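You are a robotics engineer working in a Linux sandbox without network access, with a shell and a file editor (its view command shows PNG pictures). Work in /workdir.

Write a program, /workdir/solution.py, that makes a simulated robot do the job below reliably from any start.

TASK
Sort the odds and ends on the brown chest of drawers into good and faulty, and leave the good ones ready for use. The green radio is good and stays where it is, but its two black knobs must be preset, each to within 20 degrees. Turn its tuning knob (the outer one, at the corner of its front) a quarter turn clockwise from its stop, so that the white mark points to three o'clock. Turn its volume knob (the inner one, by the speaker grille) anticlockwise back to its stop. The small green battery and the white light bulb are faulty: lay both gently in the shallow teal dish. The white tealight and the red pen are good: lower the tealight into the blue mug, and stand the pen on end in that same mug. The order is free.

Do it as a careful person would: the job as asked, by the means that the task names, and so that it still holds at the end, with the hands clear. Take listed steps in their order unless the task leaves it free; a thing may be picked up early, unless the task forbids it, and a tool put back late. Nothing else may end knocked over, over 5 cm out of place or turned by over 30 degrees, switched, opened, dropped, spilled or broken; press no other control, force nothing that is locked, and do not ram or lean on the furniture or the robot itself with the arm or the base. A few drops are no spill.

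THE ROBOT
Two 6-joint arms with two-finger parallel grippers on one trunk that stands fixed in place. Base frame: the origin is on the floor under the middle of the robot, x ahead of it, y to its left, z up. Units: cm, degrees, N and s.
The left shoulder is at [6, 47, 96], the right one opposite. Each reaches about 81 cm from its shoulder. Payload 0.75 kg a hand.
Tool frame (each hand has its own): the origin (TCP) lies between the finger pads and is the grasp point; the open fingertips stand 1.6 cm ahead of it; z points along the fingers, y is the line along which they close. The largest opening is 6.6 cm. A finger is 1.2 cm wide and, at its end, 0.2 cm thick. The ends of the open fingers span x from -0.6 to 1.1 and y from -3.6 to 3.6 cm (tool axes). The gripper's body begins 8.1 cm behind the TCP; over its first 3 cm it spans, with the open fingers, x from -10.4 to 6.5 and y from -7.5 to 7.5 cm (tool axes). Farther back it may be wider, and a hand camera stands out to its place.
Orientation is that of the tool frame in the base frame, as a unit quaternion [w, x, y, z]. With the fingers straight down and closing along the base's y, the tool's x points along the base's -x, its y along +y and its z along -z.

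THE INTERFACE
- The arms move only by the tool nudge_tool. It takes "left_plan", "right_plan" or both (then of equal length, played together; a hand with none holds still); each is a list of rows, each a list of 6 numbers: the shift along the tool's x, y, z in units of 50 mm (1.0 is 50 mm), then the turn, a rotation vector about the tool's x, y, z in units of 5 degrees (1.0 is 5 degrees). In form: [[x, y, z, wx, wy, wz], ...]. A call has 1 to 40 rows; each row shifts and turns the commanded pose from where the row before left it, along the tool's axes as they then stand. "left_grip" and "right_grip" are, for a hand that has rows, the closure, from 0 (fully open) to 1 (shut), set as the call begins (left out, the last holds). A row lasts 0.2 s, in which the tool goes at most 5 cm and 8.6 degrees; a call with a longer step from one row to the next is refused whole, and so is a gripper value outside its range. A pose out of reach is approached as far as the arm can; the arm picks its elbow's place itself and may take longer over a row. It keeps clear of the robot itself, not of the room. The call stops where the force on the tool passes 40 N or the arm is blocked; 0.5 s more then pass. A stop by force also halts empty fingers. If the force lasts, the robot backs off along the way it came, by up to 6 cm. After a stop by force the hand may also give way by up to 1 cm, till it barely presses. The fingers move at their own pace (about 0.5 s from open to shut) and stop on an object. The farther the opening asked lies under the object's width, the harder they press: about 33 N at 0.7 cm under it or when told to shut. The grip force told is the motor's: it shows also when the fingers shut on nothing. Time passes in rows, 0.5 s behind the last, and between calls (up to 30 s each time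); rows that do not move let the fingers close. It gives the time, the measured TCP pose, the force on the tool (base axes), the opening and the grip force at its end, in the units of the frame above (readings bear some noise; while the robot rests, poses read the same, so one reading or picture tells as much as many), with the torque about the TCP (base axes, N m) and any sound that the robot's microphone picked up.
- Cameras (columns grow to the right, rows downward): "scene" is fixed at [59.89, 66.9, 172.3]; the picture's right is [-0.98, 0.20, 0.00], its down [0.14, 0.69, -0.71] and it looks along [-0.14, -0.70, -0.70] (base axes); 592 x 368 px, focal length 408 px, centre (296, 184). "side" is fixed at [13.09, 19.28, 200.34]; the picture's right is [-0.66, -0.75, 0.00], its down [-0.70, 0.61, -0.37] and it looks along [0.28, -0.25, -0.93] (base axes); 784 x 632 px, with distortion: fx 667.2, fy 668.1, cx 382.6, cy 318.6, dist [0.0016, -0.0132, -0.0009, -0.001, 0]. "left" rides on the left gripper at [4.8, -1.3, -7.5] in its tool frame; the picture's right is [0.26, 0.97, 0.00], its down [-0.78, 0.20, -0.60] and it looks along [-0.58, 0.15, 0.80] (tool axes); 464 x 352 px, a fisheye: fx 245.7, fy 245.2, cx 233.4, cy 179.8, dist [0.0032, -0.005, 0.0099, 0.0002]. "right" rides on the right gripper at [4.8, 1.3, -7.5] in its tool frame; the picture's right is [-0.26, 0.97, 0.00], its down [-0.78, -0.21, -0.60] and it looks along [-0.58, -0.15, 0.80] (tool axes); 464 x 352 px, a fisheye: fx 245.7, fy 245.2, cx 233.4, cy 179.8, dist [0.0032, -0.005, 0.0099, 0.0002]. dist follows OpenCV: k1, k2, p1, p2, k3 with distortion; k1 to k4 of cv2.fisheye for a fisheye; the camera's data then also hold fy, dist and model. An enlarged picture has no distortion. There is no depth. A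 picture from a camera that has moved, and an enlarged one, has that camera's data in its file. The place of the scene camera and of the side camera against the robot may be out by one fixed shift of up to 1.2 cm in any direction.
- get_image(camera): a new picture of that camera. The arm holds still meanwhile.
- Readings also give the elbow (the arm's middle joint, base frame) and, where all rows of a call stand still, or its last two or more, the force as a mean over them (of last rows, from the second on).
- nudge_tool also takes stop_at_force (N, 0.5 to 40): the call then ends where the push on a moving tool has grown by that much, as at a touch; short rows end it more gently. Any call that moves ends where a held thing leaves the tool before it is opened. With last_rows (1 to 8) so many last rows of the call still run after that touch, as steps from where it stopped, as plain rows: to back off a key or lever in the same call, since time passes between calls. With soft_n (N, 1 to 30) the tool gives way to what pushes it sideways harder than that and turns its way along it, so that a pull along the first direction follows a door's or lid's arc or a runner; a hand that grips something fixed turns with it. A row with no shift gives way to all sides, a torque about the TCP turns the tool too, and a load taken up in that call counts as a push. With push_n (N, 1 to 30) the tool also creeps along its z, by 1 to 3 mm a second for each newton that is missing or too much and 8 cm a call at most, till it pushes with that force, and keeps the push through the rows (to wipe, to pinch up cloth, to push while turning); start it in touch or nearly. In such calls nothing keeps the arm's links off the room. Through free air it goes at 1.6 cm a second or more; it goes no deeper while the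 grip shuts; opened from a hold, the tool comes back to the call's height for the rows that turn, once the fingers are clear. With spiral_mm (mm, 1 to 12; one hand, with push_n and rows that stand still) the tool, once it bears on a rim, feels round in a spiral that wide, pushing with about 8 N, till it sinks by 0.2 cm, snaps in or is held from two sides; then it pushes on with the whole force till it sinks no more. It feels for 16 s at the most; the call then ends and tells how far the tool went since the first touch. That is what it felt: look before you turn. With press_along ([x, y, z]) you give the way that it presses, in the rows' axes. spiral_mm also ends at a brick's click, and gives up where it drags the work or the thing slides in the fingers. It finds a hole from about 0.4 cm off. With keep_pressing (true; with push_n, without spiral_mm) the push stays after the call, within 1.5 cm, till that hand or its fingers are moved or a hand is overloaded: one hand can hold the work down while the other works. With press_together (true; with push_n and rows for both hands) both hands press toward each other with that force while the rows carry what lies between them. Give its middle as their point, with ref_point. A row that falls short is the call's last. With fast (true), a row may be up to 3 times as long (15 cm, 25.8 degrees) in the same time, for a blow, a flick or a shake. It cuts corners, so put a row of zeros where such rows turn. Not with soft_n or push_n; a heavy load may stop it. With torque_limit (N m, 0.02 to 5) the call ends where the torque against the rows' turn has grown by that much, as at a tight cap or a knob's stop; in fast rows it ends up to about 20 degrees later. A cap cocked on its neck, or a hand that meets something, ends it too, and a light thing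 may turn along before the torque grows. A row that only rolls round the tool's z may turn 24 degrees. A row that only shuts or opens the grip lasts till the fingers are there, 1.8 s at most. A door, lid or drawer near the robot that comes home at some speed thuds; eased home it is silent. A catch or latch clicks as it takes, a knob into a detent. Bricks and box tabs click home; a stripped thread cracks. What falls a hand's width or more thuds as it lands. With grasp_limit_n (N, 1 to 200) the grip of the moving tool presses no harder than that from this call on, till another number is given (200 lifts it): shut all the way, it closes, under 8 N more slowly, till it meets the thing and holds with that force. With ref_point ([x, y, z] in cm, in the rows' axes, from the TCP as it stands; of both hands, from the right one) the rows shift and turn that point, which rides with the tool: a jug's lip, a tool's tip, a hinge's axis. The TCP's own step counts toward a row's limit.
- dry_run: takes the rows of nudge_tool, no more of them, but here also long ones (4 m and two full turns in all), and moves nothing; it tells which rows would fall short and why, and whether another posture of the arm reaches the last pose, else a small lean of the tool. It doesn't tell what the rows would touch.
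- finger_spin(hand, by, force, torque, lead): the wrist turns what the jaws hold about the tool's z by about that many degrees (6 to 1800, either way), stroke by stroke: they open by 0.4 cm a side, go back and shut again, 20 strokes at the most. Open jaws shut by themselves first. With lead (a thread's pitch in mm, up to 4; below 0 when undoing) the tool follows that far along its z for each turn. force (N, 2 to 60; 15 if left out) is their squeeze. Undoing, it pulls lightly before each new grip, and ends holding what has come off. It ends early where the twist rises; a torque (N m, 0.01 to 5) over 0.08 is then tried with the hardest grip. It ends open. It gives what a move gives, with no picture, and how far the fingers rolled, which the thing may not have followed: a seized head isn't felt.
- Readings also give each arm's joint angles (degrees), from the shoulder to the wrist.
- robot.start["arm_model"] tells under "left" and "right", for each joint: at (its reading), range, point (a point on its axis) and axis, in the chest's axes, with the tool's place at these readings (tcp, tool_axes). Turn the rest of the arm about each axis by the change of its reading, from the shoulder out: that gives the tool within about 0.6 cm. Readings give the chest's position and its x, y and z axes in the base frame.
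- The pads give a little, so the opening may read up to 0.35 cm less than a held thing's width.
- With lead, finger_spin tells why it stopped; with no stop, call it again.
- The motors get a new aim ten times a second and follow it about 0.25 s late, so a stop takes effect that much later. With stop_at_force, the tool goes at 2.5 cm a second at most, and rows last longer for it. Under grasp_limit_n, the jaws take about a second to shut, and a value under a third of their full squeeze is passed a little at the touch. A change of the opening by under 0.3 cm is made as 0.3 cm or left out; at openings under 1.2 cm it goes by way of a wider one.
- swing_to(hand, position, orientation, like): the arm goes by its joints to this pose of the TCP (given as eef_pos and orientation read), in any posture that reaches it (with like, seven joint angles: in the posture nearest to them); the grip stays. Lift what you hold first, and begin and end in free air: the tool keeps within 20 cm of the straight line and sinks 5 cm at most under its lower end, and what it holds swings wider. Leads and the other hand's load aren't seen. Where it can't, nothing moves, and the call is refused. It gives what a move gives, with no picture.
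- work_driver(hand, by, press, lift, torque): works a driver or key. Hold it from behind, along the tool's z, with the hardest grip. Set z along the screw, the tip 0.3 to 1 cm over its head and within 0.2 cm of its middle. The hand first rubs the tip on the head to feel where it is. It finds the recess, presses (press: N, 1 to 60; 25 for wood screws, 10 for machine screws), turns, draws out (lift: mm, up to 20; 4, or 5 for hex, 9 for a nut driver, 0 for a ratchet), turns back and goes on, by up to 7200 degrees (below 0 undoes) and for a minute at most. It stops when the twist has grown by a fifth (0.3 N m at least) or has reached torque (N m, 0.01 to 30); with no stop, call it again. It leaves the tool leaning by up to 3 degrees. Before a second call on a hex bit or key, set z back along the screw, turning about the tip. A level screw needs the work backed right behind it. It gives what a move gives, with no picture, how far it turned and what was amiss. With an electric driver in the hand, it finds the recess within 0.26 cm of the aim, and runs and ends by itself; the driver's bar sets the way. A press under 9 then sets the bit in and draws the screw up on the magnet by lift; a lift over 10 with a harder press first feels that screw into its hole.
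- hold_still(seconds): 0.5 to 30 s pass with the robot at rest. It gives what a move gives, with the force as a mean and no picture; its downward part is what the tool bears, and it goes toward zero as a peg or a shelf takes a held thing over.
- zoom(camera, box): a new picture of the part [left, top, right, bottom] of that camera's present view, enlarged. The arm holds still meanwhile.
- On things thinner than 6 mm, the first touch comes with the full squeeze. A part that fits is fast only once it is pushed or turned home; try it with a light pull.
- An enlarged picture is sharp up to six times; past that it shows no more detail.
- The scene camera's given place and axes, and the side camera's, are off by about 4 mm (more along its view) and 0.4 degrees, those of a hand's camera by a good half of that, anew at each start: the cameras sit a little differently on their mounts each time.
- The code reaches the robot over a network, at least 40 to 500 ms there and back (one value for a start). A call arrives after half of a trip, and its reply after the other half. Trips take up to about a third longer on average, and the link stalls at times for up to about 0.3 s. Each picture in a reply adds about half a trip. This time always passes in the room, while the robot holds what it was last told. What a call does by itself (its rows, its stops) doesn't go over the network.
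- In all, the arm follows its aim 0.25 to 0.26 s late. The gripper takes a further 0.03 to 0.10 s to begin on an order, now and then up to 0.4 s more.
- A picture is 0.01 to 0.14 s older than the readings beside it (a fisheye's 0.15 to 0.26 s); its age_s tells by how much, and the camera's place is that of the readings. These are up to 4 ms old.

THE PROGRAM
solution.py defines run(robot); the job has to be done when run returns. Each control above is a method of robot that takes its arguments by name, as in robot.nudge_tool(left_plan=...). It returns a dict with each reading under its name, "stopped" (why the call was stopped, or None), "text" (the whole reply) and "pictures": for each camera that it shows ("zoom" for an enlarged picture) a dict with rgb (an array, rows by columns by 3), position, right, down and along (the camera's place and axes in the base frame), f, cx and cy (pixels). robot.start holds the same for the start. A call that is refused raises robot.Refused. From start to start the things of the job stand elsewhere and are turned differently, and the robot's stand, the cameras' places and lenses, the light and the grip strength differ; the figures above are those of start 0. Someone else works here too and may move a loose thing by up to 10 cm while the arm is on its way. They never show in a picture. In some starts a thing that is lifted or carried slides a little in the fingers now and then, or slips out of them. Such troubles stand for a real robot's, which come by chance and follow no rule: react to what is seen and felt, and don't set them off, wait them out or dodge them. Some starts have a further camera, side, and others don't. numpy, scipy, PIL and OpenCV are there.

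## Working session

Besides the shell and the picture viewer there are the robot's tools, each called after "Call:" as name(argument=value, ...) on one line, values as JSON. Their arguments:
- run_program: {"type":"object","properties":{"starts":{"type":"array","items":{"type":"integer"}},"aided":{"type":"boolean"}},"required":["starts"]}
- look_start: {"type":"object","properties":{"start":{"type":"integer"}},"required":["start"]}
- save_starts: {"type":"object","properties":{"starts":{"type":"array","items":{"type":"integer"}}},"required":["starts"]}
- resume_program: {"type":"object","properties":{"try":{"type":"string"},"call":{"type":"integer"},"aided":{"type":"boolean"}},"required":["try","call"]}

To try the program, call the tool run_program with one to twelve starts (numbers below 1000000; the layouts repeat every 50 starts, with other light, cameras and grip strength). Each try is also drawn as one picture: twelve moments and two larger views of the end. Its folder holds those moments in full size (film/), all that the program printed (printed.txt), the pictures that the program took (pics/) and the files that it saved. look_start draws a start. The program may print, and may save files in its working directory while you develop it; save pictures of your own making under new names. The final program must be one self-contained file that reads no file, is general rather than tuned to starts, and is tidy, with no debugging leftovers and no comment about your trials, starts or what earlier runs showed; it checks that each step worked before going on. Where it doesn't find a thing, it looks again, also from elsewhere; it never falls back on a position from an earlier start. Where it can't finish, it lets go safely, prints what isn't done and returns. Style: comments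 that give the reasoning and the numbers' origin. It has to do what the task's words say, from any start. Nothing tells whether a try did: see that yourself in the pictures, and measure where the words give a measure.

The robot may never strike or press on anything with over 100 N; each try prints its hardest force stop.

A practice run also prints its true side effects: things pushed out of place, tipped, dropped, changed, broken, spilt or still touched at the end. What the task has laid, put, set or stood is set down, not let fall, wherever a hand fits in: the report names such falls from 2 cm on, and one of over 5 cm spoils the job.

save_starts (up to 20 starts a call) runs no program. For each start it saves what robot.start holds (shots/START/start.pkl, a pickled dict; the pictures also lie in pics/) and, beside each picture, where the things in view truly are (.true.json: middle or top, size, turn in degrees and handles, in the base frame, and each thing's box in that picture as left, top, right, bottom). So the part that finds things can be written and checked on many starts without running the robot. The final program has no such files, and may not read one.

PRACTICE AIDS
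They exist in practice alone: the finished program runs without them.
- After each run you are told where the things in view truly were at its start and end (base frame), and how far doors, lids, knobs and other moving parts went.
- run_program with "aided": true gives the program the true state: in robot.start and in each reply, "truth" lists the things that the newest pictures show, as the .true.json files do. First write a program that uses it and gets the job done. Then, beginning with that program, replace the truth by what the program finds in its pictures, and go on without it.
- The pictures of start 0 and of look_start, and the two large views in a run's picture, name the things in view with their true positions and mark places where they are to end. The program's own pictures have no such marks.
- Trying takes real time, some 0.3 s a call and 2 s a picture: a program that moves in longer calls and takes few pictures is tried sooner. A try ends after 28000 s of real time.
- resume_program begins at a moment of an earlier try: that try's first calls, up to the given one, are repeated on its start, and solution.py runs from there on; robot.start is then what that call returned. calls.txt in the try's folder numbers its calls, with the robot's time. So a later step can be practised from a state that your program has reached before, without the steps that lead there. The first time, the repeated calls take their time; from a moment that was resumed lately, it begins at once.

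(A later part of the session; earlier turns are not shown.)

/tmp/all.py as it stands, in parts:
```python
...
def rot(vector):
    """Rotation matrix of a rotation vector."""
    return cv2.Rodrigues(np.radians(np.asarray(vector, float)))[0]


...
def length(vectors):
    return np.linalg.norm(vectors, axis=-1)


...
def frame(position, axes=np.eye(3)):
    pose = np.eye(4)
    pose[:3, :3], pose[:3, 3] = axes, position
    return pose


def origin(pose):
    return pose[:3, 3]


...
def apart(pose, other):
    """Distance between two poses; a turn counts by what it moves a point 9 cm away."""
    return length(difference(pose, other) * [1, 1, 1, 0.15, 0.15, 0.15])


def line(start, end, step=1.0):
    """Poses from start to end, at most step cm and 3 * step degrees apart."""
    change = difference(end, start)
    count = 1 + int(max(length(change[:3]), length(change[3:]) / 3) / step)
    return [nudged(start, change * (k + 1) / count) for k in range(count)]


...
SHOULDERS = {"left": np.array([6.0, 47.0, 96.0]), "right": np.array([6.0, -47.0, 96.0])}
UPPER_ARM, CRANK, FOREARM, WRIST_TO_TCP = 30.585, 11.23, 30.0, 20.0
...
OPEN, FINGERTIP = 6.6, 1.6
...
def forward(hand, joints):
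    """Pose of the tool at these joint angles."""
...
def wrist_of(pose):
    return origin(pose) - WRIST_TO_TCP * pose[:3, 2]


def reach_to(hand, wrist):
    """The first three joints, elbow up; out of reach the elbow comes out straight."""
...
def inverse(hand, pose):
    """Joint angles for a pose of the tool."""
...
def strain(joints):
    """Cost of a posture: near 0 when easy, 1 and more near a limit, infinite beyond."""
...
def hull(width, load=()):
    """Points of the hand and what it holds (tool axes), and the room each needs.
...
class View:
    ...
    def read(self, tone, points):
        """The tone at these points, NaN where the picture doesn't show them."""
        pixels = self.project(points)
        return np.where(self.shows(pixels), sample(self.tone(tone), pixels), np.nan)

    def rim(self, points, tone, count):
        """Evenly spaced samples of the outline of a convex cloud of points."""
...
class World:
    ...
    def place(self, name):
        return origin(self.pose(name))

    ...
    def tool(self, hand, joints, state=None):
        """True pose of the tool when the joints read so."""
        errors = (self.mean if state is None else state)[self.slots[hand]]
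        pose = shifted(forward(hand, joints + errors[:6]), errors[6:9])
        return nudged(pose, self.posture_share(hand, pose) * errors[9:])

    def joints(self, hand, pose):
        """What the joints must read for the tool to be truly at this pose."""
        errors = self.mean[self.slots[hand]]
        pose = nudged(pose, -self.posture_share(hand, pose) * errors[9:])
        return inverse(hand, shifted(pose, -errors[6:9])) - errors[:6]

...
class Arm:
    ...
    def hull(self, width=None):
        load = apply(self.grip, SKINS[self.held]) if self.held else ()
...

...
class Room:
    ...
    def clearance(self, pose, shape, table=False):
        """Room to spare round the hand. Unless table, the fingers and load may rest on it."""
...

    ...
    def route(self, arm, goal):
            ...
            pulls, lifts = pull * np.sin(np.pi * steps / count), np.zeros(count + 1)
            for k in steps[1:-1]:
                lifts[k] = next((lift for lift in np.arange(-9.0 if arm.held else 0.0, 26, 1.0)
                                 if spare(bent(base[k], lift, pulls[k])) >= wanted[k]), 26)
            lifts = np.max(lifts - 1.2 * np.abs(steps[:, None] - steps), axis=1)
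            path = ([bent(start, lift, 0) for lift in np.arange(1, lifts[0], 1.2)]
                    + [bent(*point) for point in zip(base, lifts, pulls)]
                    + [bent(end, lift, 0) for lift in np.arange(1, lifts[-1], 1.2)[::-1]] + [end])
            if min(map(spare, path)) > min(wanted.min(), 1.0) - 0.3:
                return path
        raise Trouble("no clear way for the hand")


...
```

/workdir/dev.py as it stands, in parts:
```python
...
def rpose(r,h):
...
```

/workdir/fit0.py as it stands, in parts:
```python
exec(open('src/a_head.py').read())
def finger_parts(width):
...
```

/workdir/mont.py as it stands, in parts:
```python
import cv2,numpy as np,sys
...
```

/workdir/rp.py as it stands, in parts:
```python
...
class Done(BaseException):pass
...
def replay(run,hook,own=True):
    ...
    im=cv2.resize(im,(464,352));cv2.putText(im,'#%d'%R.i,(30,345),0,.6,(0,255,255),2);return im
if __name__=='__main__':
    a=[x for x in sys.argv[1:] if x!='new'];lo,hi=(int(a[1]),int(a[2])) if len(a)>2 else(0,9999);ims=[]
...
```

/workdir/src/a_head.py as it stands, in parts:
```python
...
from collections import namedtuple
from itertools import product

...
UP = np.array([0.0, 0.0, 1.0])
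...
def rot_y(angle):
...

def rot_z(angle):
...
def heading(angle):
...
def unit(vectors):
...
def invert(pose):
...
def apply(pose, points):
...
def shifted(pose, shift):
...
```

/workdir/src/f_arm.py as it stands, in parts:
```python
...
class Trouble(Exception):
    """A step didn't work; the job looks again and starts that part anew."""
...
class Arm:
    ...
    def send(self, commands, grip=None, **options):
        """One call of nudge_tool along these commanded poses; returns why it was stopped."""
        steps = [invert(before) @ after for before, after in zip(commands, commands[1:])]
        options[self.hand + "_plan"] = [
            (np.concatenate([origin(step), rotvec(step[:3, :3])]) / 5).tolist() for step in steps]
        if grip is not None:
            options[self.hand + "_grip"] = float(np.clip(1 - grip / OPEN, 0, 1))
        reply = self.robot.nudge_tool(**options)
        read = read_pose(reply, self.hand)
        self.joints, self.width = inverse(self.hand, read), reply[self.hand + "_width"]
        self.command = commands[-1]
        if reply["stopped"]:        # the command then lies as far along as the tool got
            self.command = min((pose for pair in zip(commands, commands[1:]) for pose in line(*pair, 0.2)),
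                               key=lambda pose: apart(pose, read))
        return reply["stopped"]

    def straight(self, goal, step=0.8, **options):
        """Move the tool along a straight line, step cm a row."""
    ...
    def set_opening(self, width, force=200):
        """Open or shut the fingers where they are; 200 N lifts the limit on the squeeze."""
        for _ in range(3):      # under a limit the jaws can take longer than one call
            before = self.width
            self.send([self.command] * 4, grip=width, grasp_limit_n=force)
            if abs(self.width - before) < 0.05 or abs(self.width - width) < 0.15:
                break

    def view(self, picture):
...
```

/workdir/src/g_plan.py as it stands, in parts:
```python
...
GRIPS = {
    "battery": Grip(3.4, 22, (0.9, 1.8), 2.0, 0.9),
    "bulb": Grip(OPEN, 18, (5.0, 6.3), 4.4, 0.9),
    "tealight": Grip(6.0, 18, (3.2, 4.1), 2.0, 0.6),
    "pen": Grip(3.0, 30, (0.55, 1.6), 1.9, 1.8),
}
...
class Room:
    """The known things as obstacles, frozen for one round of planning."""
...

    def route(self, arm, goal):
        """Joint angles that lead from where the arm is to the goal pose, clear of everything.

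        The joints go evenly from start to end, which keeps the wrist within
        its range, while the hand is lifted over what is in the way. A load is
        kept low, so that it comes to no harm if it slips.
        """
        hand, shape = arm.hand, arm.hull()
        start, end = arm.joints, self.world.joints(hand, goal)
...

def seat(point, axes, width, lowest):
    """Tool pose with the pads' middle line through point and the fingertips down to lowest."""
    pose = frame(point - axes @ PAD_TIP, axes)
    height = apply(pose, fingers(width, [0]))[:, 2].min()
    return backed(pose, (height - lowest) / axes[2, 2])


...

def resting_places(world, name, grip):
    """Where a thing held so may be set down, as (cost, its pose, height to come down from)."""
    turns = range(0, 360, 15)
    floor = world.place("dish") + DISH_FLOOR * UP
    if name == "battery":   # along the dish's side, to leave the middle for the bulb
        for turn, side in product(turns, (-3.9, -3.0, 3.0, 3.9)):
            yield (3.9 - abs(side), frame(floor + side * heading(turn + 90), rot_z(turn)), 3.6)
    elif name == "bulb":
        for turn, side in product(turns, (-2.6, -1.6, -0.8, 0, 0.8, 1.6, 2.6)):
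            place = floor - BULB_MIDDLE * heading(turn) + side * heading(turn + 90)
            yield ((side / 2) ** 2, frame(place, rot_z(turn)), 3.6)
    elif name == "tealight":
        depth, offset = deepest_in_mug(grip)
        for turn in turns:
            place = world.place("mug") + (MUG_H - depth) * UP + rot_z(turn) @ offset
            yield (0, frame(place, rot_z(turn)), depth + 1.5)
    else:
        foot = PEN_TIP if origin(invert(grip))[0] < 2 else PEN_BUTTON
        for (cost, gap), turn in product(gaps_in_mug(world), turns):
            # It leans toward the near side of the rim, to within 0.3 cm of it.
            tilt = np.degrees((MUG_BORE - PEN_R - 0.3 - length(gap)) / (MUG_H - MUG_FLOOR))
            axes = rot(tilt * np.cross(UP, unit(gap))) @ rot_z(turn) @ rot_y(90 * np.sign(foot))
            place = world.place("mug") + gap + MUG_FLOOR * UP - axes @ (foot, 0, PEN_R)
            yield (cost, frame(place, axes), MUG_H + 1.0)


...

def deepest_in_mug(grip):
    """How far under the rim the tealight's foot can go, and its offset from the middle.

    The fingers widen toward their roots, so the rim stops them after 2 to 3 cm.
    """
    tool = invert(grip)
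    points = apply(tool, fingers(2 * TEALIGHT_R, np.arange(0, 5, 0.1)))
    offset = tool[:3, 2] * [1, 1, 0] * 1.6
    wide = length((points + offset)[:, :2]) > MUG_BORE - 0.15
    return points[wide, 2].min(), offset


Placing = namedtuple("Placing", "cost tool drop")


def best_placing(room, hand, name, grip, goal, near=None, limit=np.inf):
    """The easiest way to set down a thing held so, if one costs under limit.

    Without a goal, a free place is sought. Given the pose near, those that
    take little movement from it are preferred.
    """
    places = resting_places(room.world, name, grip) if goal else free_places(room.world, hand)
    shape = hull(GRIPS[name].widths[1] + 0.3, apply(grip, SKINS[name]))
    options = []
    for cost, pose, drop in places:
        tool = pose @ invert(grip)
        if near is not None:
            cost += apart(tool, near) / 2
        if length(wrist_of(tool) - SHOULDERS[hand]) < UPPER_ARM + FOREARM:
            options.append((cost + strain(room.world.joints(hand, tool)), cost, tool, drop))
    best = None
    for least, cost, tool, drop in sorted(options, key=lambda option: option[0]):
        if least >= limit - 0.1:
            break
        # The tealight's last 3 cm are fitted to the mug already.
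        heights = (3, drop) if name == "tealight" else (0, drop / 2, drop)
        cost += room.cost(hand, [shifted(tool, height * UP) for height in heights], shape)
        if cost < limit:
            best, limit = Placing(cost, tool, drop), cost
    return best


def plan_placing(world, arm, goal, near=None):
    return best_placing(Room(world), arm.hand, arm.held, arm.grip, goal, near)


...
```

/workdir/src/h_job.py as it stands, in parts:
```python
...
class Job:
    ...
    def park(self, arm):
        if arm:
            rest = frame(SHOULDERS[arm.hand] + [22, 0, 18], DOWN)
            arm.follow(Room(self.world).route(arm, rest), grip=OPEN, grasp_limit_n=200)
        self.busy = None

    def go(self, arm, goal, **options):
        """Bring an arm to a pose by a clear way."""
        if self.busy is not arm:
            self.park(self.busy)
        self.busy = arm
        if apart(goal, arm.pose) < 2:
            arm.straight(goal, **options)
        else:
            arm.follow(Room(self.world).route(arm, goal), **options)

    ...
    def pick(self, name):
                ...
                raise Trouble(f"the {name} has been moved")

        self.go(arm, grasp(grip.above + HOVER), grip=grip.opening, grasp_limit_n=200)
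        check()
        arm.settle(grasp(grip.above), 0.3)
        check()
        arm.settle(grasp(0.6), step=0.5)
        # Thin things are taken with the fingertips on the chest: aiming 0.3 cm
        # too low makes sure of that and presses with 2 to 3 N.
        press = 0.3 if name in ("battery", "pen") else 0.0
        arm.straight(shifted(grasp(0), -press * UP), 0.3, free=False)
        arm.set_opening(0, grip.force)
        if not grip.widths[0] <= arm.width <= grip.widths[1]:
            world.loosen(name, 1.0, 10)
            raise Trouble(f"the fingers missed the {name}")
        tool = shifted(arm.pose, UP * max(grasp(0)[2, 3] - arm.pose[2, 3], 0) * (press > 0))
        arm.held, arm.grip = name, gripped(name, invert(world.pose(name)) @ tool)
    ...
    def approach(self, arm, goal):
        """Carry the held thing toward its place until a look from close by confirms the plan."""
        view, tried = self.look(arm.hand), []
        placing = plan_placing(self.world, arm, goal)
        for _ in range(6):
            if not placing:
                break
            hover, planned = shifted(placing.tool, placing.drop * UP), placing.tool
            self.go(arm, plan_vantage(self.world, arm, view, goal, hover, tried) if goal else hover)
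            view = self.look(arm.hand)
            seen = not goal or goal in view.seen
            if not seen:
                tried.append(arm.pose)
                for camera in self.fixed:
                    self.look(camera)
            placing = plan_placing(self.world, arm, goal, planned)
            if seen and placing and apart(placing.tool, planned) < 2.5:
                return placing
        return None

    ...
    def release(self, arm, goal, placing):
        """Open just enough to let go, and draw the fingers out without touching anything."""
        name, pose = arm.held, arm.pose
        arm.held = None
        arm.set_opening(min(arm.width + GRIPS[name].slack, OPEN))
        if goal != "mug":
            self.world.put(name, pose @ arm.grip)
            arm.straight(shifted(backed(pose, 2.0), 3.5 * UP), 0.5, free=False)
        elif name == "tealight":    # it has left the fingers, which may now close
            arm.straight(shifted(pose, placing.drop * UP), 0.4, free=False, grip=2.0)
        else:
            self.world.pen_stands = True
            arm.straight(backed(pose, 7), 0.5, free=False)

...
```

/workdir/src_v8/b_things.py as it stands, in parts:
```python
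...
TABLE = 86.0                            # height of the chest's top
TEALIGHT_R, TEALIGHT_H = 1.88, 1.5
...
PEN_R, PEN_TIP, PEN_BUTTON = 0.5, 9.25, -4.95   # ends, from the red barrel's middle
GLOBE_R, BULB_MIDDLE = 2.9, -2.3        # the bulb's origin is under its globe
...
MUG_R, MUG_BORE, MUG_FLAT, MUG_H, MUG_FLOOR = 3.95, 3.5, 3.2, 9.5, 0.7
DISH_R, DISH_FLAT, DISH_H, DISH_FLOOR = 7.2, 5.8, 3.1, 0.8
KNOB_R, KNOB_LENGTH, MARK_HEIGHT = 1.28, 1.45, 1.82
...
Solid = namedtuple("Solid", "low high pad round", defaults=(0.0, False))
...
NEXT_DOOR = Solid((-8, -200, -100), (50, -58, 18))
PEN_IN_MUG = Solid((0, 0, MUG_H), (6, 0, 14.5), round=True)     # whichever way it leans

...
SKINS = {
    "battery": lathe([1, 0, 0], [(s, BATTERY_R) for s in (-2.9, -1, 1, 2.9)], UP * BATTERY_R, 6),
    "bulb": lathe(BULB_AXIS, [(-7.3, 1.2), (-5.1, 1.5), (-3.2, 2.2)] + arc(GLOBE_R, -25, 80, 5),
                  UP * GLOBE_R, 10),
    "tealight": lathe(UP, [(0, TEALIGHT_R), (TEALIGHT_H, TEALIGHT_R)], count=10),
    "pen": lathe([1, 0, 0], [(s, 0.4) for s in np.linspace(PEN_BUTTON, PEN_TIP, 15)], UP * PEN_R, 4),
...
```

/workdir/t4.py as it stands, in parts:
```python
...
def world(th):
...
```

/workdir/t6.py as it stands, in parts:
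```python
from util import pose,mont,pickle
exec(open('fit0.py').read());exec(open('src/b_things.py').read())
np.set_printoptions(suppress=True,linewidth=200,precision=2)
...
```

```bash
cd /workdir && cat > ph.py <<'EOF'
exec(open('dev.py').read())
R=[];P=[]
for d in sorted(glob.glob('runs/00[89]*')+glob.glob('runs/01*')):
    L=pickle.load(open(d+'/log.pkl','rb'))
    for i,(n,a,r) in enumerate(L):
        if n!='nudge_tool' or isinstance(r,str):continue
        h='left' if 'left_plan' in a else 'right'
        q=inverse(h,rpose(r,h));R.append((*q,length(r[h+'_ft_force'])))
        if a.get(h+'_grip')==1.0 and L[i-1][1].get(h+'_grip') is None and r[h+'_width']<1.8 and L[i-1][2][h+'_width']>2.5:
            f=[np.array(L[k][2][h+'_ft_force']) for k in(i-2,i-1,i)]
            print(d[5:],i,'w %.2f'%r[h+'_width'],'elb %.0f'%q[2],f[0],f[1]-f[0],f[2]-f[1])
R=np.array(R)
for lo in range(30,150,5):
    m=(R[:,2]>=lo)&(R[:,2]<lo+5)
    if m.any():print(lo,m.sum(),np.percentile(R[m,6],[50,90,100]).round())
EOF
python3 ph.py
```

```text
008_start0 27 w 1.33 elb 60 [-14.7 -13.6  -1.7] [18.5 16.9 13.1] [ 2.   1.5 -0.2]
008_start0 95 w 0.79 elb 111 [-11.   10.3   1.9] [-1.8  2.7  6.5] [ 4.6 -3.7 -2.6]
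008_start13 24 w 1.33 elb 104 [2.2 0.6 5.9] [2.3 4.2 5.9] [-4.2 -3.2 -0.6]
008_start13 93 w 0.82 elb 73 [-11.  -14.7   0.4] [-2.7 -4.4  2.1] [4.1 5.4 2. ]
008_start18 24 w 1.32 elb 80 [1.2 2.5 5.7] [ 4.2  3.2 10.5] [-3.9 -1.4 -2.7]
008_start18 109 w 1.08 elb 68 [-14.5  13.1   2.4] [0.8 1.2 1.6] [ 4.  -5.1 -1.2]
008_start2 24 w 1.32 elb 56 [-3.9 -4.5  3.8] [ 6.3 12.5  7.2] [ -9.9 -19.2  -5.8]
008_start2 96 w 0.79 elb 123 [-11.2   7.6   1.5] [ 0.1 -0.1  6.2] [ 6.6 -2.7 -1.1]
009_start1 28 w 1.33 elb 61 [-11.6 -15.3   0.5] [ 0.  -1.5  2.1] [ 3.4  4.2 -1.2]
009_start1 157 w 0.76 elb 122 [-7.3 10.3  2.7] [-4.1  5.9  8.4] [ 3.8 -6.  -3.4]
009_start3 25 w 1.31 elb 77 [-2.5 -3.   4.6] [8.3 8.7 8.4] [-16.4 -16.3  -9.3]
009_start3 153 w 0.78 elb 64 [ 3.2 -6.3  5.1] [  4.  -11.8   7.6] [-11.3  22.8  -6.4]
010_start10 24 w 1.32 elb 101 [-1.5 -1.4  4.4] [3.4 2.2 8.8] [-4.8 -4.9  2.8]
010_start10 151 w 1.09 elb 127 [-8.4  9.3  1.8] [-2.3  4.3  6.7] [ 4.7 -2.4 -3.3]
010_start11 26 w 1.33 elb 90 [4.4 2.6 4.5] [-1.9 -2.   7.8] [-6.4 -2.9 -3.8]
010_start11 152 w 1.09 elb 102 [-10.6  10.1   0.9] [1.3 1.2 4. ] [ 1.4 -2.3 -1.2]
010_start12 24 w 1.33 elb 103 [2.1 1.9 6.6] [2.5 4.2 8.9] [-3.8 -2.2 -4.5]
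010_start12 160 w 1.07 elb 107 [0.8 1.3 6.7] [-14.3  14.5   3. ] [ 6.1 -7.1 -1.4]
010_start14 27 w 1.33 elb 78 [18.7 13.4 -1.3] [-23.7 -17.7   6.9] [-1.4 -1.9 -1.8]
010_start14 161 w 1.06 elb 61 [ 14.9 -25.8  -2.7] [-16.2  24.3   8.1] [  6.7 -11.1   5.6]
010_start15 26 w 1.31 elb 61 [-18.  -18.1  -0.6] [21.9 22.9  6.1] [0.7 1.  0.8]
010_start15 161 w 0.85 elb 86 [11.  -9.1 -4.4] [-16.3  13.2  15.8] [ 0.5  2.2 -2.5]
010_start16 25 w 1.33 elb 62 [0.2 3.  5.2] [ -7.3 -10.3  -1. ] [ 9.2 13.6  2.6]
010_start16 156 w 0.85 elb 73 [14.3 -9.9 -4. ] [-24.2  16.7  13. ] [-1.  -0.8 -0.7]
010_start17 24 w 1.32 elb 96 [2.1 2.1 6.2] [ 2.4  3.1 12.4] [-4.2 -4.1 -3.7]
010_start17 151 w 1.10 elb 130 [-5.8 10.3  2.3] [-3.2  0.2  8.1] [ 10.5  -7.6 -14.7]
010_start5 24 w 1.33 elb 62 [19.1 17.7 -0.4] [-8.7 -6.  17.4] [-14.6 -16.1  -6.4]
010_start5 155 w 1.09 elb 116 [-5.3  8.9  4.2] [-4.9  3.4  4.7] [ 2.1 -5.8 -2.7]
010_start6 27 w 1.33 elb 62 [4.6 3.9 5.5] [0.9 0.5 0.4] [-2.  -0.5  0.3]
010_start6 163 w 1.10 elb 98 [-5.2 12.8  3.1] [  1.2 -14.4   8.7] [-1.   3.1 -1.8]
010_start7 28 w 1.33 elb 112 [ 6.   4.  -4.9] [-8.5 -7.6 18.4] [-7.   0.7 -5.3]
010_start7 171 w 0.97 elb 107 [-8.5 10.3  2.8] [ 0.9 -2.4  4.1] [ 1.6  0.1 -2.8]Traceback (most recent call last):
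  File "/workdir/ph.py", line 9, in <module>
    if a.get(h+'_grip')==1.0 and L[i-1][1].get(h+'_grip') is None and r[h+'_width']<1.8 and L[i-1][2][h+'_width']>2.5:
                                                                                            ~~~~~~~~~^^^^^^^^^^^^
KeyError: 'left_width'
```

```bash
cd /workdir && cat > dbg1.py <<'EOF'
exec(open('rp.py').read().split("if __name__")[0])
done=[]
def hook(R,G,job,cam,v):
    if R.i>178:raise Done('')
    if done:return
    done.append(1);f=G['Room'].route
    def route(s,arm,goal):
        if R.i>170:
            sh=arm.hull();print(R.i,'start',origin(arm.pose),s.clearance(arm.pose,sh,True),arm.joints,'goal',origin(goal),s.clearance(goal,sh,True),s.world.joints(arm.hand,goal))
            print({n:job.world.place(n) for n in job.world.known})
        return f(s,arm,goal)
    G['Room'].route=route
replay('010_start7',hook)
EOF
python3 dbg1.py
```

```text
Trouble: the right arm was stopped: stopped in row 5 (right hand): the force on the tool passed its limit at 40 N (the readings are from after the stop); the commanded pose is now the measured one.
174 start [39.44 13.67 90.3 ] 2.383178447279468 [-55.1   16.7  105.39  38.31  44.76 -80.77] goal [ 42.8   40.43 108.58] 8.770411930109272 [  9.93   9.58  81.76 -41.61 104.45 -68.3 ]
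{'radio': array([53.85,  7.02, 86.  ]), 'mug': array([48.81, 30.07, 86.  ]), 'bulb': array([ 58.2 , -20.46,  86.8 ]), 'dish': array([ 56.16, -21.52,  86.  ]), 'coaster': array([35.81, 35.99, 86.  ]), 'battery': array([ 54.32, -23.96,  86.8 ])}
Trouble: no clear way for the hand.
177 start [39.59 13.57 90.63] 2.714933690989105 [-55.1   16.59 104.94  38.4   45.09 -81.05] goal [ 42.8   40.42 108.57] 8.767330779653474 [ 10.09   9.75  81.8  -42.05 104.64 -68.22]
{'radio': array([53.85,  7.02, 86.  ]), 'mug': array([48.81, 30.07, 86.  ]), 'bulb': array([ 58.2 , -20.46,  86.8 ]), 'dish': array([ 56.16, -21.52,  86.  ]), 'coaster': array([35.81, 35.99, 86.  ]), 'battery': array([ 54.32, -23.96,  86.8 ])}
```

```bash
cd /workdir && sed -i "s/L\[i-1\]\[2\]\[h+'_width'\]>2.5/L[i-1][2].get(h+'_width',0)>2.5/" ph.py && python3 ph.py | tail -24; cat > dbg1.py <<'EOF'
exec(open('rp.py').read().split("if __name__")[0])
done=[]
def hook(R,G,job,cam,v):
    if R.i>174:raise Done('')
    if done:return
    done.append(1);f=G['Room'].route
    def tr(fr,ev,arg):
        if fr.f_code.co_name!='route':return
        def l(fr,ev,arg):
            if ev=='line' and 'min(map(spare' in open(fr.f_code.co_filename).read().split('\n')[fr.f_lineno-1]:
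                v=fr.f_locals;print(v['pull'],v['lifts'].round(),np.array([v['spare'](j) for j in v['path']]).round(1))
            return l
        return l
    def route(s,arm,goal):
        if R.i>170:sys.settrace(tr)
        return f(s,arm,goal)
    G['Room'].route=route
replay('010_start7',hook)
EOF
python3 dbg1.py
```

```text
010_start8 161 w 0.82 elb 105 [-8.7  8.6  2.2] [ 0.8 -4.6  9.2] [ 1.6 -1.2 -0.5]
010_start9 24 w 1.33 elb 107 [2.8 0.6 6. ] [-7.2 -9.2  4.9] [6.  3.6 1.9]
010_start9 169 w 1.09 elb 69 [10.1 -6.7 -4.8] [ 8.1 -6.8 17.3] [-19.7  14.5  -6.3]
30 1 [33. 33. 33.]
35 8 [ 9. 29. 32.]
40 53 [27. 34. 36.]
45 139 [25. 32. 37.]
50 228 [23. 30. 34.]
55 323 [15. 27. 33.]
60 241 [15. 26. 33.]
65 192 [12. 26. 32.]
70 217 [18. 23. 28.]
75 146 [17. 23. 30.]
80 119 [17. 21. 28.]
85 152 [16. 21. 27.]
90 101 [16. 20. 22.]
95 219 [14. 16. 24.]
100 57 [10. 17. 18.]
105 45 [11. 18. 23.]
110 33 [ 9. 15. 20.]
115 35 [10. 15. 18.]
120 35 [11. 15. 23.]
125 47 [ 8. 12. 19.]
130 14 [ 7. 11. 12.]
Trouble: the right arm was stopped: stopped in row 5 (right hand): the force on the tool passed its limit at 40 N (the readings are from after the stop); the commanded pose is now the measured one.
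0 [ 7.  8.  9. 11. 12. 13. 13. 12. 11.  9.  8.  7.  6.  6.  6.  7.  7.  8.  8.  8.  8.  8.  8.  8.  8.  7.  7.  6.  5.  4.  3.  1.  0. -1. -2. -3. -4. -5. -5. -6. -7. -7. -6. -5. -4. -2. -1.  0.] [ 2.6  2.3  1.9  1.6  1.3  0.9  0.3  0.9  2.2  1.5  2.   1.6  0.2  0.3 -0.7 -0.1  1.5  2.6  2.4  2.   2.3  1.7  2.7  2.4  2.3  2.2  2.2  2.3  2.5  2.8  2.   2.4  2.   1.9  2.   2.3  3.   3.7  3.2
  2.6  2.2  2.2  1.8  2.2  1.9  1.7  2.2  3.5  5.   6.5  8.   8.8  8.8  8.8]
6 [ 0.  0.  0.  0.  1.  2.  4.  5.  6.  7.  7.  8.  8.  8.  9.  9.  9.  8.  7.  5.  4.  3.  2.  1.  1.  1.  0.  0.  0. -1. -1. -1. -2. -2. -3. -3. -4. -5. -5. -6. -7. -7. -6. -5. -4. -2. -1.  0.] [ 2.4  2.4  2.2  2.1  2.6  2.3  2.1  2.2  2.5  2.9  2.4  3.   2.2  1.7  2.8  2.6  2.4  0.6 -0.1  0.6  2.3  4.   2.8  2.1  2.2  2.4  1.6  1.9  2.2  1.7  1.9  2.1  1.7  2.1  1.8  2.2  2.   1.7  2.3
  2.1  2.   2.3  3.7  5.   6.4  7.9  9.   8.8  8.8]
12 [ 0.  0.  1.  2.  4.  5.  6.  7.  7.  8.  8.  8.  8.  7.  6.  4.  3.  2.  1.  1.  1.  1.  1.  1.  1.  1.  0.  0.  0. -1. -1. -2. -2. -3. -4. -4. -5. -6. -7. -8. -8. -7. -6. -5. -4. -2. -1.  0.] [2.4 2.3 3.2 3.1 3.  3.  2.6 2.6 2.1 2.6 2.1 2.2 2.2 0.4 0.  2.4 4.4 2.8 1.7 1.7 1.8 1.9 2.  2.1 2.2 2.4 1.7 2.  2.3 1.8 2.2 1.8 2.3 2.  1.7 2.2 2.1 1.9 1.8 1.7 2.2 2.8 3.9 5.2 6.5 7.8 9.2 8.8 8.8]
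20 [ 0.  1.  2.  4.  5.  6.  7.  8.  8.  8.  7.  6.  4.  3.  2.  1.  1.  1.  1.  1.  1.  1.  1.  1.  1.  1.  0.  0.  0. -1. -1. -2. -2. -3. -4. -5. -5. -6. -7. -8. -8. -7. -6. -5. -4. -2. -1.  0.] [2.4 3.2 3.5 3.8 2.5 1.7 2.1 2.8 2.4 2.3 0.4 1.1 3.8 4.1 2.6 1.7 1.9 1.9 1.9 1.9 1.9 1.9 2.  2.1 2.2 2.4 1.7 2.  2.3 1.7 2.1 1.8 2.2 2.  1.8 1.7 2.2 2.1 2.1 2.  2.3 3.5 4.5 5.3 6.6 7.9 9.3 8.8 8.8]
Trouble: no clear way for the hand.
```

```bash
cd /workdir && grep -rhi "stopped" runs/*/calls.txt runs/*/printed.txt runs/*/debug.txt 2>/dev/null | sed 's/[0-9]\+/N/g' | cut -c1-260 | sort | uniq -c | sort -rn | head; python3 - <<'EOF'
exec(open('dev.py').read())
for run,h in(('010_start7','right'),('010_start17','left')):
  L=pickle.load(open(f'runs/{run}/log.pkl','rb'))
  for hyp in(0,1):
    C=rpose(L[0][2],h);o=[];seen=0
    for i,(n,a,r) in enumerate(L):
        if n!='nudge_tool' or h+'_plan' not in a:continue
        P=[C]
        for row in a[h+'_plan']:P.append(P[-1]@frame(np.array(row[:3])*5,rot(np.array(row[3:])*5)))
        C=P[-1]
        if r['stopped']:
            seen=1;print(r['text'][:600]) if hyp==0 else 0
            C=rpose(r,h) if hyp else min((p for pr in zip(P,P[1:]) for p in line(*pr,.2)),key=lambda p:apart(p,rpose(r,h)))
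        elif seen:o.append(inverse(h,rpose(r,h))-inverse(h,C))
    print(run,hyp,np.mean(o,0),np.std(o,0),len(o))
EOF
```

```text
      2 Trouble: the right arm was stopped: stopped in row N (right hand): the force on the tool passed its limit at N N (the readings are from after the stop); the commanded pose is now the measured one.
      1 {'stopped': None, 'text': 'right hand would fall short: row N (row N: joint N at its end (N is at the shoulder); short by N.N cm and N.N degrees; no clear posture reaches the last pose from here)', 'right hand would fall short': 'row N (row N: joint N at its e
      1 ['stopped', 'text', 'time_s', 'left_eef_pos', 'left_orientation', 'left_ft_force', 'left_mean force', 'left_moment', 'left_width', 'left_grasp_force', 'left_joint angles', 'left_elbow', 'right_eef_pos', 'right_orientation', 'right_ft_force', 'right_mean force'
      1     STOP stopped in row N (left hand): the force on the tool changed by as much as was asked; the commanded pose now lies on the row's line, as far along as the tool got | ["left joints allow a turn about the tool's z of: [N.N, -N.N]", "stopped in row N (left 
time_s: 234.6
left_eef_pos: [28.06, 47.09, 113.73]
left_orientation: [-0.004, 0.019, 0.999, -0.031]
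left_ft_force: [-2.7, -0.2, -3.6]
left_moment: [0.05, -0.23, 0.06]
left_width: 6.57
left_grasp_force: 0.1
left_joint angles: [-3.3, -23.8, 0.0, 98.7, 3.5, 105.9, -4.6]
left_elbow: [-0.7, 46.59, 125.81]
right_eef_pos: [52.2, -3.55, 91.98]
right_orientation: [0.433, -0.089, 0.875, -0.199]
right_ft_force: [-13.1, -23.0, -0.7]
right_moment: [0.22, -0.08, 0.3]
right_width: 3.9
right_grasp_force: 0.1
right_joint angles: [58.1, 55.2, 0.0, 45.0, -58.2, 73.7, 61.1]
right_elbow: [20.79, -23.2, 108.2]
righ
010_start7 0 [-0.39 -0.06 -0.38  0.53 -0.23 -1.23] [0.39 1.11 0.83 0.5  0.67 0.62] 48
010_start7 1 [-0.17 -0.24  0.85 -0.42 -0.31  0.4 ] [0.46 1.04 0.64 0.57 0.4  0.81] 48
time_s: 359.9
left_eef_pos: [28.43, 16.66, 87.77]
left_orientation: [0.289, 0.113, 0.95, -0.039]
left_ft_force: [1.5, 2.9, -4.3]
left_mean force: [-9.19, 11.52, 11.05]
left_moment: [-0.24, 0.11, -0.26]
left_width: 1.1
left_grasp_force: 32.9
left_joint angles: [67.1, 4.9, 0.0, 129.6, -51.2, 34.5, 93.8]
left_elbow: [9.29, 39.2, 125.4]
right_eef_pos: [27.78, -47.73, 113.84]
right_orientation: [-0.017, -0.014, 0.999, -0.024]
right_ft_force: [-3.4, -2.0, -3.4]
right_mean force: [5.51, 0.99, 1.38]
right_moment: [0.08, -0.23, 0.08]
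right_width: 6.6
right_grasp_force: 0.1
right_joint angles: [0.6, -23
010_start17 0 [ 0.6  -0.43  0.07 -0.62  0.73  0.13] [0.51 0.86 0.44 0.28 0.21 0.55] 17
010_start17 1 [ 0.21  0.56  0.14 -0.56  0.2   0.21] [0.36 0.78 0.42 0.27 0.29 0.3 ] 17
```

```bash
cd /workdir && cat > sub.py <<'EOF'
def sub(p,*pairs):
    p='/workdir/src/'+p;s=open(p).read()
    for a,b in pairs:
        assert s.count(a)==1,(p,a,s.count(a))
        s=s.replace(a,b)
    open(p,'w').write(s)
def between(p,a,b,new):
    p='/workdir/src/'+p;s=open(p).read();i=s.index(a);j=s.index(b,i) if b else len(s)
    open(p,'w').write(s[:i]+new+s[j:])
EOF
python3 - <<'EOF'
from sub import *
sub('b_things.py',('7.2, 5.8, 3.1, 0.8','7.2, 5.8, 3.1, 0.6'),
('PEN_IN_MUG = ','FULL_MUG = Solid((0, 0, 0), (MUG_R, 0, MUG_H), round=True)\nPEN_IN_MUG = '))
sub('f_arm.py',('''        self.command = commands[-1]
        if reply["stopped"]:        # the command then lies as far along as the tool got
            self.command = min((pose for pair in zip(commands, commands[1:]) for pose in line(*pair, 0.2)),
                               key=lambda pose: apart(pose, read))
''','''        if not reply["stopped"]:
            self.command = commands[-1]
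        elif "the measured one" in reply["stopped"]:
            self.command = read
        else:       # the command lies as far along the rows as the tool got
            along = [pose for pair in zip(commands, commands[1:]) for pose in line(*pair, 0.2)]
            self.command = min(along, key=lambda pose: apart(pose, read))
'''),
('''        for _ in range(3):      # under a limit the jaws can take longer than one call
            before = self.width
            self.send([self.command] * 4, grip=width, grasp_limit_n=force)
            if abs(self.width - before) < 0.05 or abs(self.width - width) < 0.15:
                break
''','''        for _ in range(4):      # under a limit the jaws can take longer than one call
            before = self.width
            stopped = self.send([self.command] * 4, grip=width, grasp_limit_n=force)
            if abs(self.width - width) < 0.15 or (abs(self.width - before) < 0.05 and not stopped):
                break
'''))
between('g_plan.py','    def route(self, arm, goal):','def seat(','''
def plan_route(world, arm, goal):
    """Joint angles that lead from where the arm is to the goal pose, clear of everything.

    The joints go evenly from start to end, which keeps the wrist within its
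    range, while the hand is lifted over what is in the way. A load is kept
    low, so that it comes to no harm if it slips.
    """
    room, hand, shape = Room(world), arm.hand, arm.hull()
    if "mug" in world.known:
        room.solids.append(([FULL_MUG], world.pose("mug")))
    start, end = arm.joints, world.joints(hand, goal)
    count = 2 + int(np.max(np.abs(end - start) / [2, 2.2, 2.5, 6, 5, 7]) * (1.4 if arm.held else 1))
    steps = np.arange(count + 1)
    share = (1 - np.cos(np.pi * steps / count)) / 4 + steps / count / 2     # gentle at both ends

    def posture(step, lift, pull):
        """The joints at that step, with the wrist lifted and pulled toward the shoulder."""
        joints = start + share[step] * (end - start)
        wrist = wrist_of(forward(hand, joints)) - SHOULDERS[hand] + lift * UP
        radius = length(wrist[:2]) - pull * np.sin(np.pi * step / count)
        wrist[:2] = unit(wrist[:2]) * min(radius, np.sqrt(max(59.4 ** 2 - wrist[2] ** 2, 0)))
        return np.concatenate([reach_to(hand, wrist + SHOULDERS[hand]), joints[3:]])

    @lru_cache(maxsize=None)
    def spare(*waypoint):
        return room.clearance(world.tool(hand, posture(*waypoint)), shape, table=True)

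    # Near the ends there may be less room than is wanted on the way.
    wanted = np.minimum(spare(0, 0, 0) + 0.3 * steps, spare(count, 0, 0) + 0.3 * steps[::-1])
    wanted = np.minimum(wanted, 1.6 if arm.held else 3.0)
    for pull in (0, 6, 12, 20):
        lifts = np.where(steps % count, -9 if arm.held else 0, 0)
        for _ in range(35):     # raise the tight steps, and their neighbours to a slope of 1 cm a step
            lifts = np.max(lifts - np.abs(steps[:, None] - steps), axis=1)
            tight = [k for k in steps[1:-1] if spare(k, lifts[k], pull) < wanted[k]]
            lifts[tight] += 1
        way = ([(0, lift, pull) for lift in range(1, lifts[0])] + [(k, lifts[k], pull) for k in steps]
               + [(count, lift, pull) for lift in range(lifts[-1] - 1, 0, -1)])
        if min(spare(*waypoint) for waypoint in way) > min(wanted.min(), 1.0) - 0.3:
            return [posture(*waypoint) for waypoint in way] + [end]
    raise Trouble("no clear way for the hand")


''')
sub('a_head.py',('from itertools','from functools import lru_cache\nfrom itertools'))
sub('h_job.py',('Room(self.world).route(arm, rest)','plan_route(self.world, arm, rest)'),('Room(self.world).route(arm, goal)','plan_route(self.world, arm, goal)'),
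('presses with 2 to 3 N','presses with a few newtons only'))
between('g_plan.py','def resting_places(','def deepest_in_mug(','''# Poses of a thing: it is lowered from drop above entry, then moved over to rest.
Place = namedtuple("Place", "cost entry rest drop")


def resting_places(world, name, grip):
    """Where a thing held so may be set down in its goal."""
    turns = range(0, 360, 15)
    floor = world.place("dish") + DISH_FLOOR * UP
    if name == "battery":   # along the dish's side, to leave the middle for the bulb
        for turn, side in product(turns, (-3.9, -3.0, 3.0, 3.9)):
            pose = frame(floor + side * heading(turn + 90), rot_z(turn))
            yield Place(3.9 - abs(side), pose, pose, 3.8)
    elif name == "bulb":
        for turn, side in product(turns, (-2.6, -1.6, -0.8, 0, 0.8, 1.6, 2.6)):
            pose = frame(floor - BULB_MIDDLE * heading(turn) + side * heading(turn + 90), rot_z(turn))
            yield Place((side / 2) ** 2, pose, pose, 3.8)
    elif name == "tealight":
        depth, offset = deepest_in_mug(grip)
        for turn in turns:
            pose = frame(world.place("mug") + (MUG_H - depth) * UP + rot_z(turn) @ offset, rot_z(turn))
            yield Place(0, pose, pose, depth + 1.5)
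    else:
        # The pen's foot goes down between tealight and wall, and then eases the
        # tealight over. With its foot near the middle it leans steadily on the rim.
        foot = PEN_TIP if origin(invert(grip))[0] < 2 else PEN_BUTTON
        for side, turn in product(range(0, 360, 45), turns):
            edge = TEALIGHT_R + world.tealight_offset @ heading(side)
            if MUG_FLAT - edge > 1.0:
                entry, rest = (standing_pen(world, foot, turn, side, radius)
                               for radius in ((edge + MUG_FLAT) / 2, 1.4))
                yield Place(max(2.2 - (MUG_FLAT - edge), 0), entry, rest, MUG_H + 1.0)


def standing_pen(world, foot, turn, side, radius):
    """The pen with its foot that far from the mug's middle, leaning to 0.3 cm from that side's rim."""
    tilt = np.degrees((MUG_BORE - PEN_R - 0.3 - radius) / (MUG_H - MUG_FLOOR))
    axes = rot(tilt * heading(side + 90)) @ rot_z(turn) @ rot_y(90 * np.sign(foot))
    return frame(world.place("mug") + radius * heading(side) + MUG_FLOOR * UP - axes @ (foot, 0, PEN_R), axes)


def free_places(world, hand):
    """Places before the radio where one hand can leave a thing for the other."""
    toward_other = -np.sign(SHOULDERS[hand][1])
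    for back, side, turn in product((13, 17, 21), (-10, -5, 0, 4, 8), range(0, 360, 30)):
        pose = frame((world.place("radio")[0] - back, side * toward_other, TABLE), rot_z(turn))
        yield Place((8 - side) / 4, pose, pose, 2.5)


''')
between('g_plan.py','Placing = namedtuple','def plan_placing(','''def best_placing(room, hand, name, grip, goal, near=None, limit=np.inf):
    """The easiest place for a thing held so, as poses of the tool, if one costs under limit.

    Without a goal, a free place is sought. Given the pose near, those that
    take little movement from it are preferred.
    """
    places = resting_places(room.world, name, grip) if goal else free_places(room.world, hand)
    shape = hull(GRIPS[name].widths[1] + 0.3, apply(grip, SKINS[name]))
    options, best = [], None
    for cost, entry, rest, drop in places:
        entry, rest = entry @ invert(grip), rest @ invert(grip)
        if near is not None:
            cost += apart(entry, near) / 2
        if length(wrist_of(entry) - SHOULDERS[hand]) < UPPER_ARM + FOREARM:
            options.append((cost + strain(room.world.joints(hand, entry)), Place(cost, entry, rest, drop)))
    for least, place in sorted(options, key=lambda option: option[0]):
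        if least >= limit - 0.1:
            break
        way = [shifted(place.entry, share * place.drop * UP) for share in (1, 0.5, 0)] + [place.rest]
        if name == "tealight" and goal:     # its last 3 cm are fitted to the mug already
            way[1:] = [shifted(place.entry, 3 * UP)]
        cost = place.cost + room.cost(hand, way, shape)
        if cost < limit:
            best, limit = place._replace(cost=cost), cost
    return best


''')
s=open('/workdir/src/h_job.py').read().replace('placing.tool','placing.entry');open('/workdir/src/h_job.py','w').write(s)
sub('h_job.py',('''        arm.straight(placing.entry, 0.25, free=False)
''','''        for pose in (shifted(placing.entry, 0.3 * UP), placing.rest):
            arm.straight(pose, 0.25, free=False)
'''),
('''        name, pose = arm.held, arm.pose
        arm.held = None
        arm.set_opening(min(arm.width + GRIPS[name].slack, OPEN))
''','''        name, pose, width = arm.held, arm.pose, arm.width
        arm.set_opening(min(width + GRIPS[name].slack, OPEN))
        if arm.width < width + 0.3:
            raise Trouble("the fingers didn't open")
        arm.held = None
'''))
s=open('/workdir/tp1.py').read().replace('pl.tool','pl.rest');open('/workdir/tp1.py','w').write(s)
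EOF
./mk.sh; python3 tp1.py 0 1 2 3 4 ; python3 rp.py 010_start7 170 176 new
```

```text
1712 solution.py
0 7s batt r 1.1 lean 10 roll 0 q[63  0 66 -1] | bulb r 0.7 lean 12 roll 0 q[126  -6  44  25] | teal l 0.8 lean 20 roll 0 q[ 71 -18  60  59] | tun (1.3, 'r', 32, -35, 10) | vol (1.3, 'r', 32, 15, -30) | pen l 3.3 lean 27 roll 0 q[112 -19  29  34]
1 6s batt r 1.4 lean 10 roll 0 q[ 49   2  72 -10] | bulb r 0.7 lean 0 roll 0 q[104   0  61 -97] | teal l 0.1 lean 0 roll 0 q[ 58   0  79 -59] | tun (1.3, 'l', 32, -20, 25) | vol (1.3, 'l', 32, 30, -15) | pen l 4.1 lean 20 roll 0 q[117   5  33 -11]
2 8s batt r 1.2 lean 10 roll 0 q[55 -8 73 48] | bulb r 1.1 lean 17 roll 12 q[117  -5  40  59] | teal l 0.9 lean 20 roll 0 q[102 -17  44  48] | tun (1.6, 'r', 32, -15, 30) | vol (1.9, 'l', 26, 15, -30) | pen l 3.4 lean 27 roll 0 q[123  25  27 -44]
3 11s batt r 1.1 lean 0 roll 0 q[75  0 71 90] | bulb r 1.0 lean 12 roll 12 q[109   4  71 -75] | teal l 0.7 lean 10 roll 0 q[47 -1 73  4] | tun (1.3, 'r', 32, -35, 10) | vol (1.3, 'r', 32, 15, -30) | pen l 4.8 lean 21 roll 5 q[64 18 85 45]
4 9s batt r 2.3 lean 31 roll -6 q[ 82 -11  36   8] | bulb r 0.9 lean 12 roll 0 q[121 -12  48  54] | teal l 1.9 lean 30 roll 0 q[52  0 49  1] | tun (1.3, 'r', 32, -30, 15) | vol (1.6, 'r', 26, 20, -25) | pen l 2.1 lean 34 roll 0 q[82 36 72 69]
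Trouble: the fingers didn't open.
diverged at 67
```

```bash
cd /workdir && cat > dbg2.py <<'EOF'
exec(open('rp.py').read().split("if __name__")[0])
def hook(R,G,job,cam,v):
    if 'x' in G:return
    G['x']=1;f=G['Room'].route
    def route(s,arm,goal):
        t=time.process_time()
        try:
            p=plan_route(s.world,arm,goal);z=max(s.world.tool(arm.hand,j)[2,3] for j in p)
            sp=min(s.clearance(s.world.tool(arm.hand,j),arm.hull(),True) for j in p)
        except Trouble:print('NEW FAILS',R.i);p=[];z=sp=0
        t=time.process_time()-t
        o=f(s,arm,goal);zo=max(s.world.tool(arm.hand,j)[2,3] for j in o)
        if t>1 or abs(z-zo)>3 or sp<.8:print(R.i,arm.held,'t %.1f'%t,len(p),len(o),'z %.0f %.0f sp %.1f'%(z,zo,sp))
        return o
    G['Room'].route=route
for r in sys.argv[1:]:print(r);replay(r,hook)
EOF
python3 dbg2.py 010_start7 010_start6 010_start14 & python3 dbg2.py 010_start16 010_start9 010_start12 > /tmp/o2; wait; cat /tmp/o2
```

```text
010_start7
Trouble: the right arm was stopped: stopped in row 5 (right hand): the force on the tool passed its limit at 40 N (the readings are from after the stop); the commanded pose is now the measured one.
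Trouble: no clear way for the hand.
All done.
010_start6
33 battery t 0.3 16 16 z 93 93 sp 0.8
178 None t 0.1 24 24 z 108 108 sp 0.6
All done.
010_start14
176 None t 0.1 20 20 z 108 108 sp -0.0
All done.
010_start16
70 tealight t 0.2 23 23 z 99 99 sp 0.7
72 tealight t 0.1 13 13 z 100 100 sp 0.6
All done.
010_start9
29 battery t 0.1 23 23 z 94 94 sp 0.7
Trouble: the tealight isn't where it was.
85 tealight t 0.2 31 31 z 106 100 sp 1.6
185 None t 0.1 19 19 z 108 108 sp -0.2
All done.
010_start12
70 tealight t 0.3 32 30 z 111 111 sp 0.6
85 None t 0.2 40 37 z 120 120 sp 0.8
Trouble: the pen isn't where it was.
All done.
```

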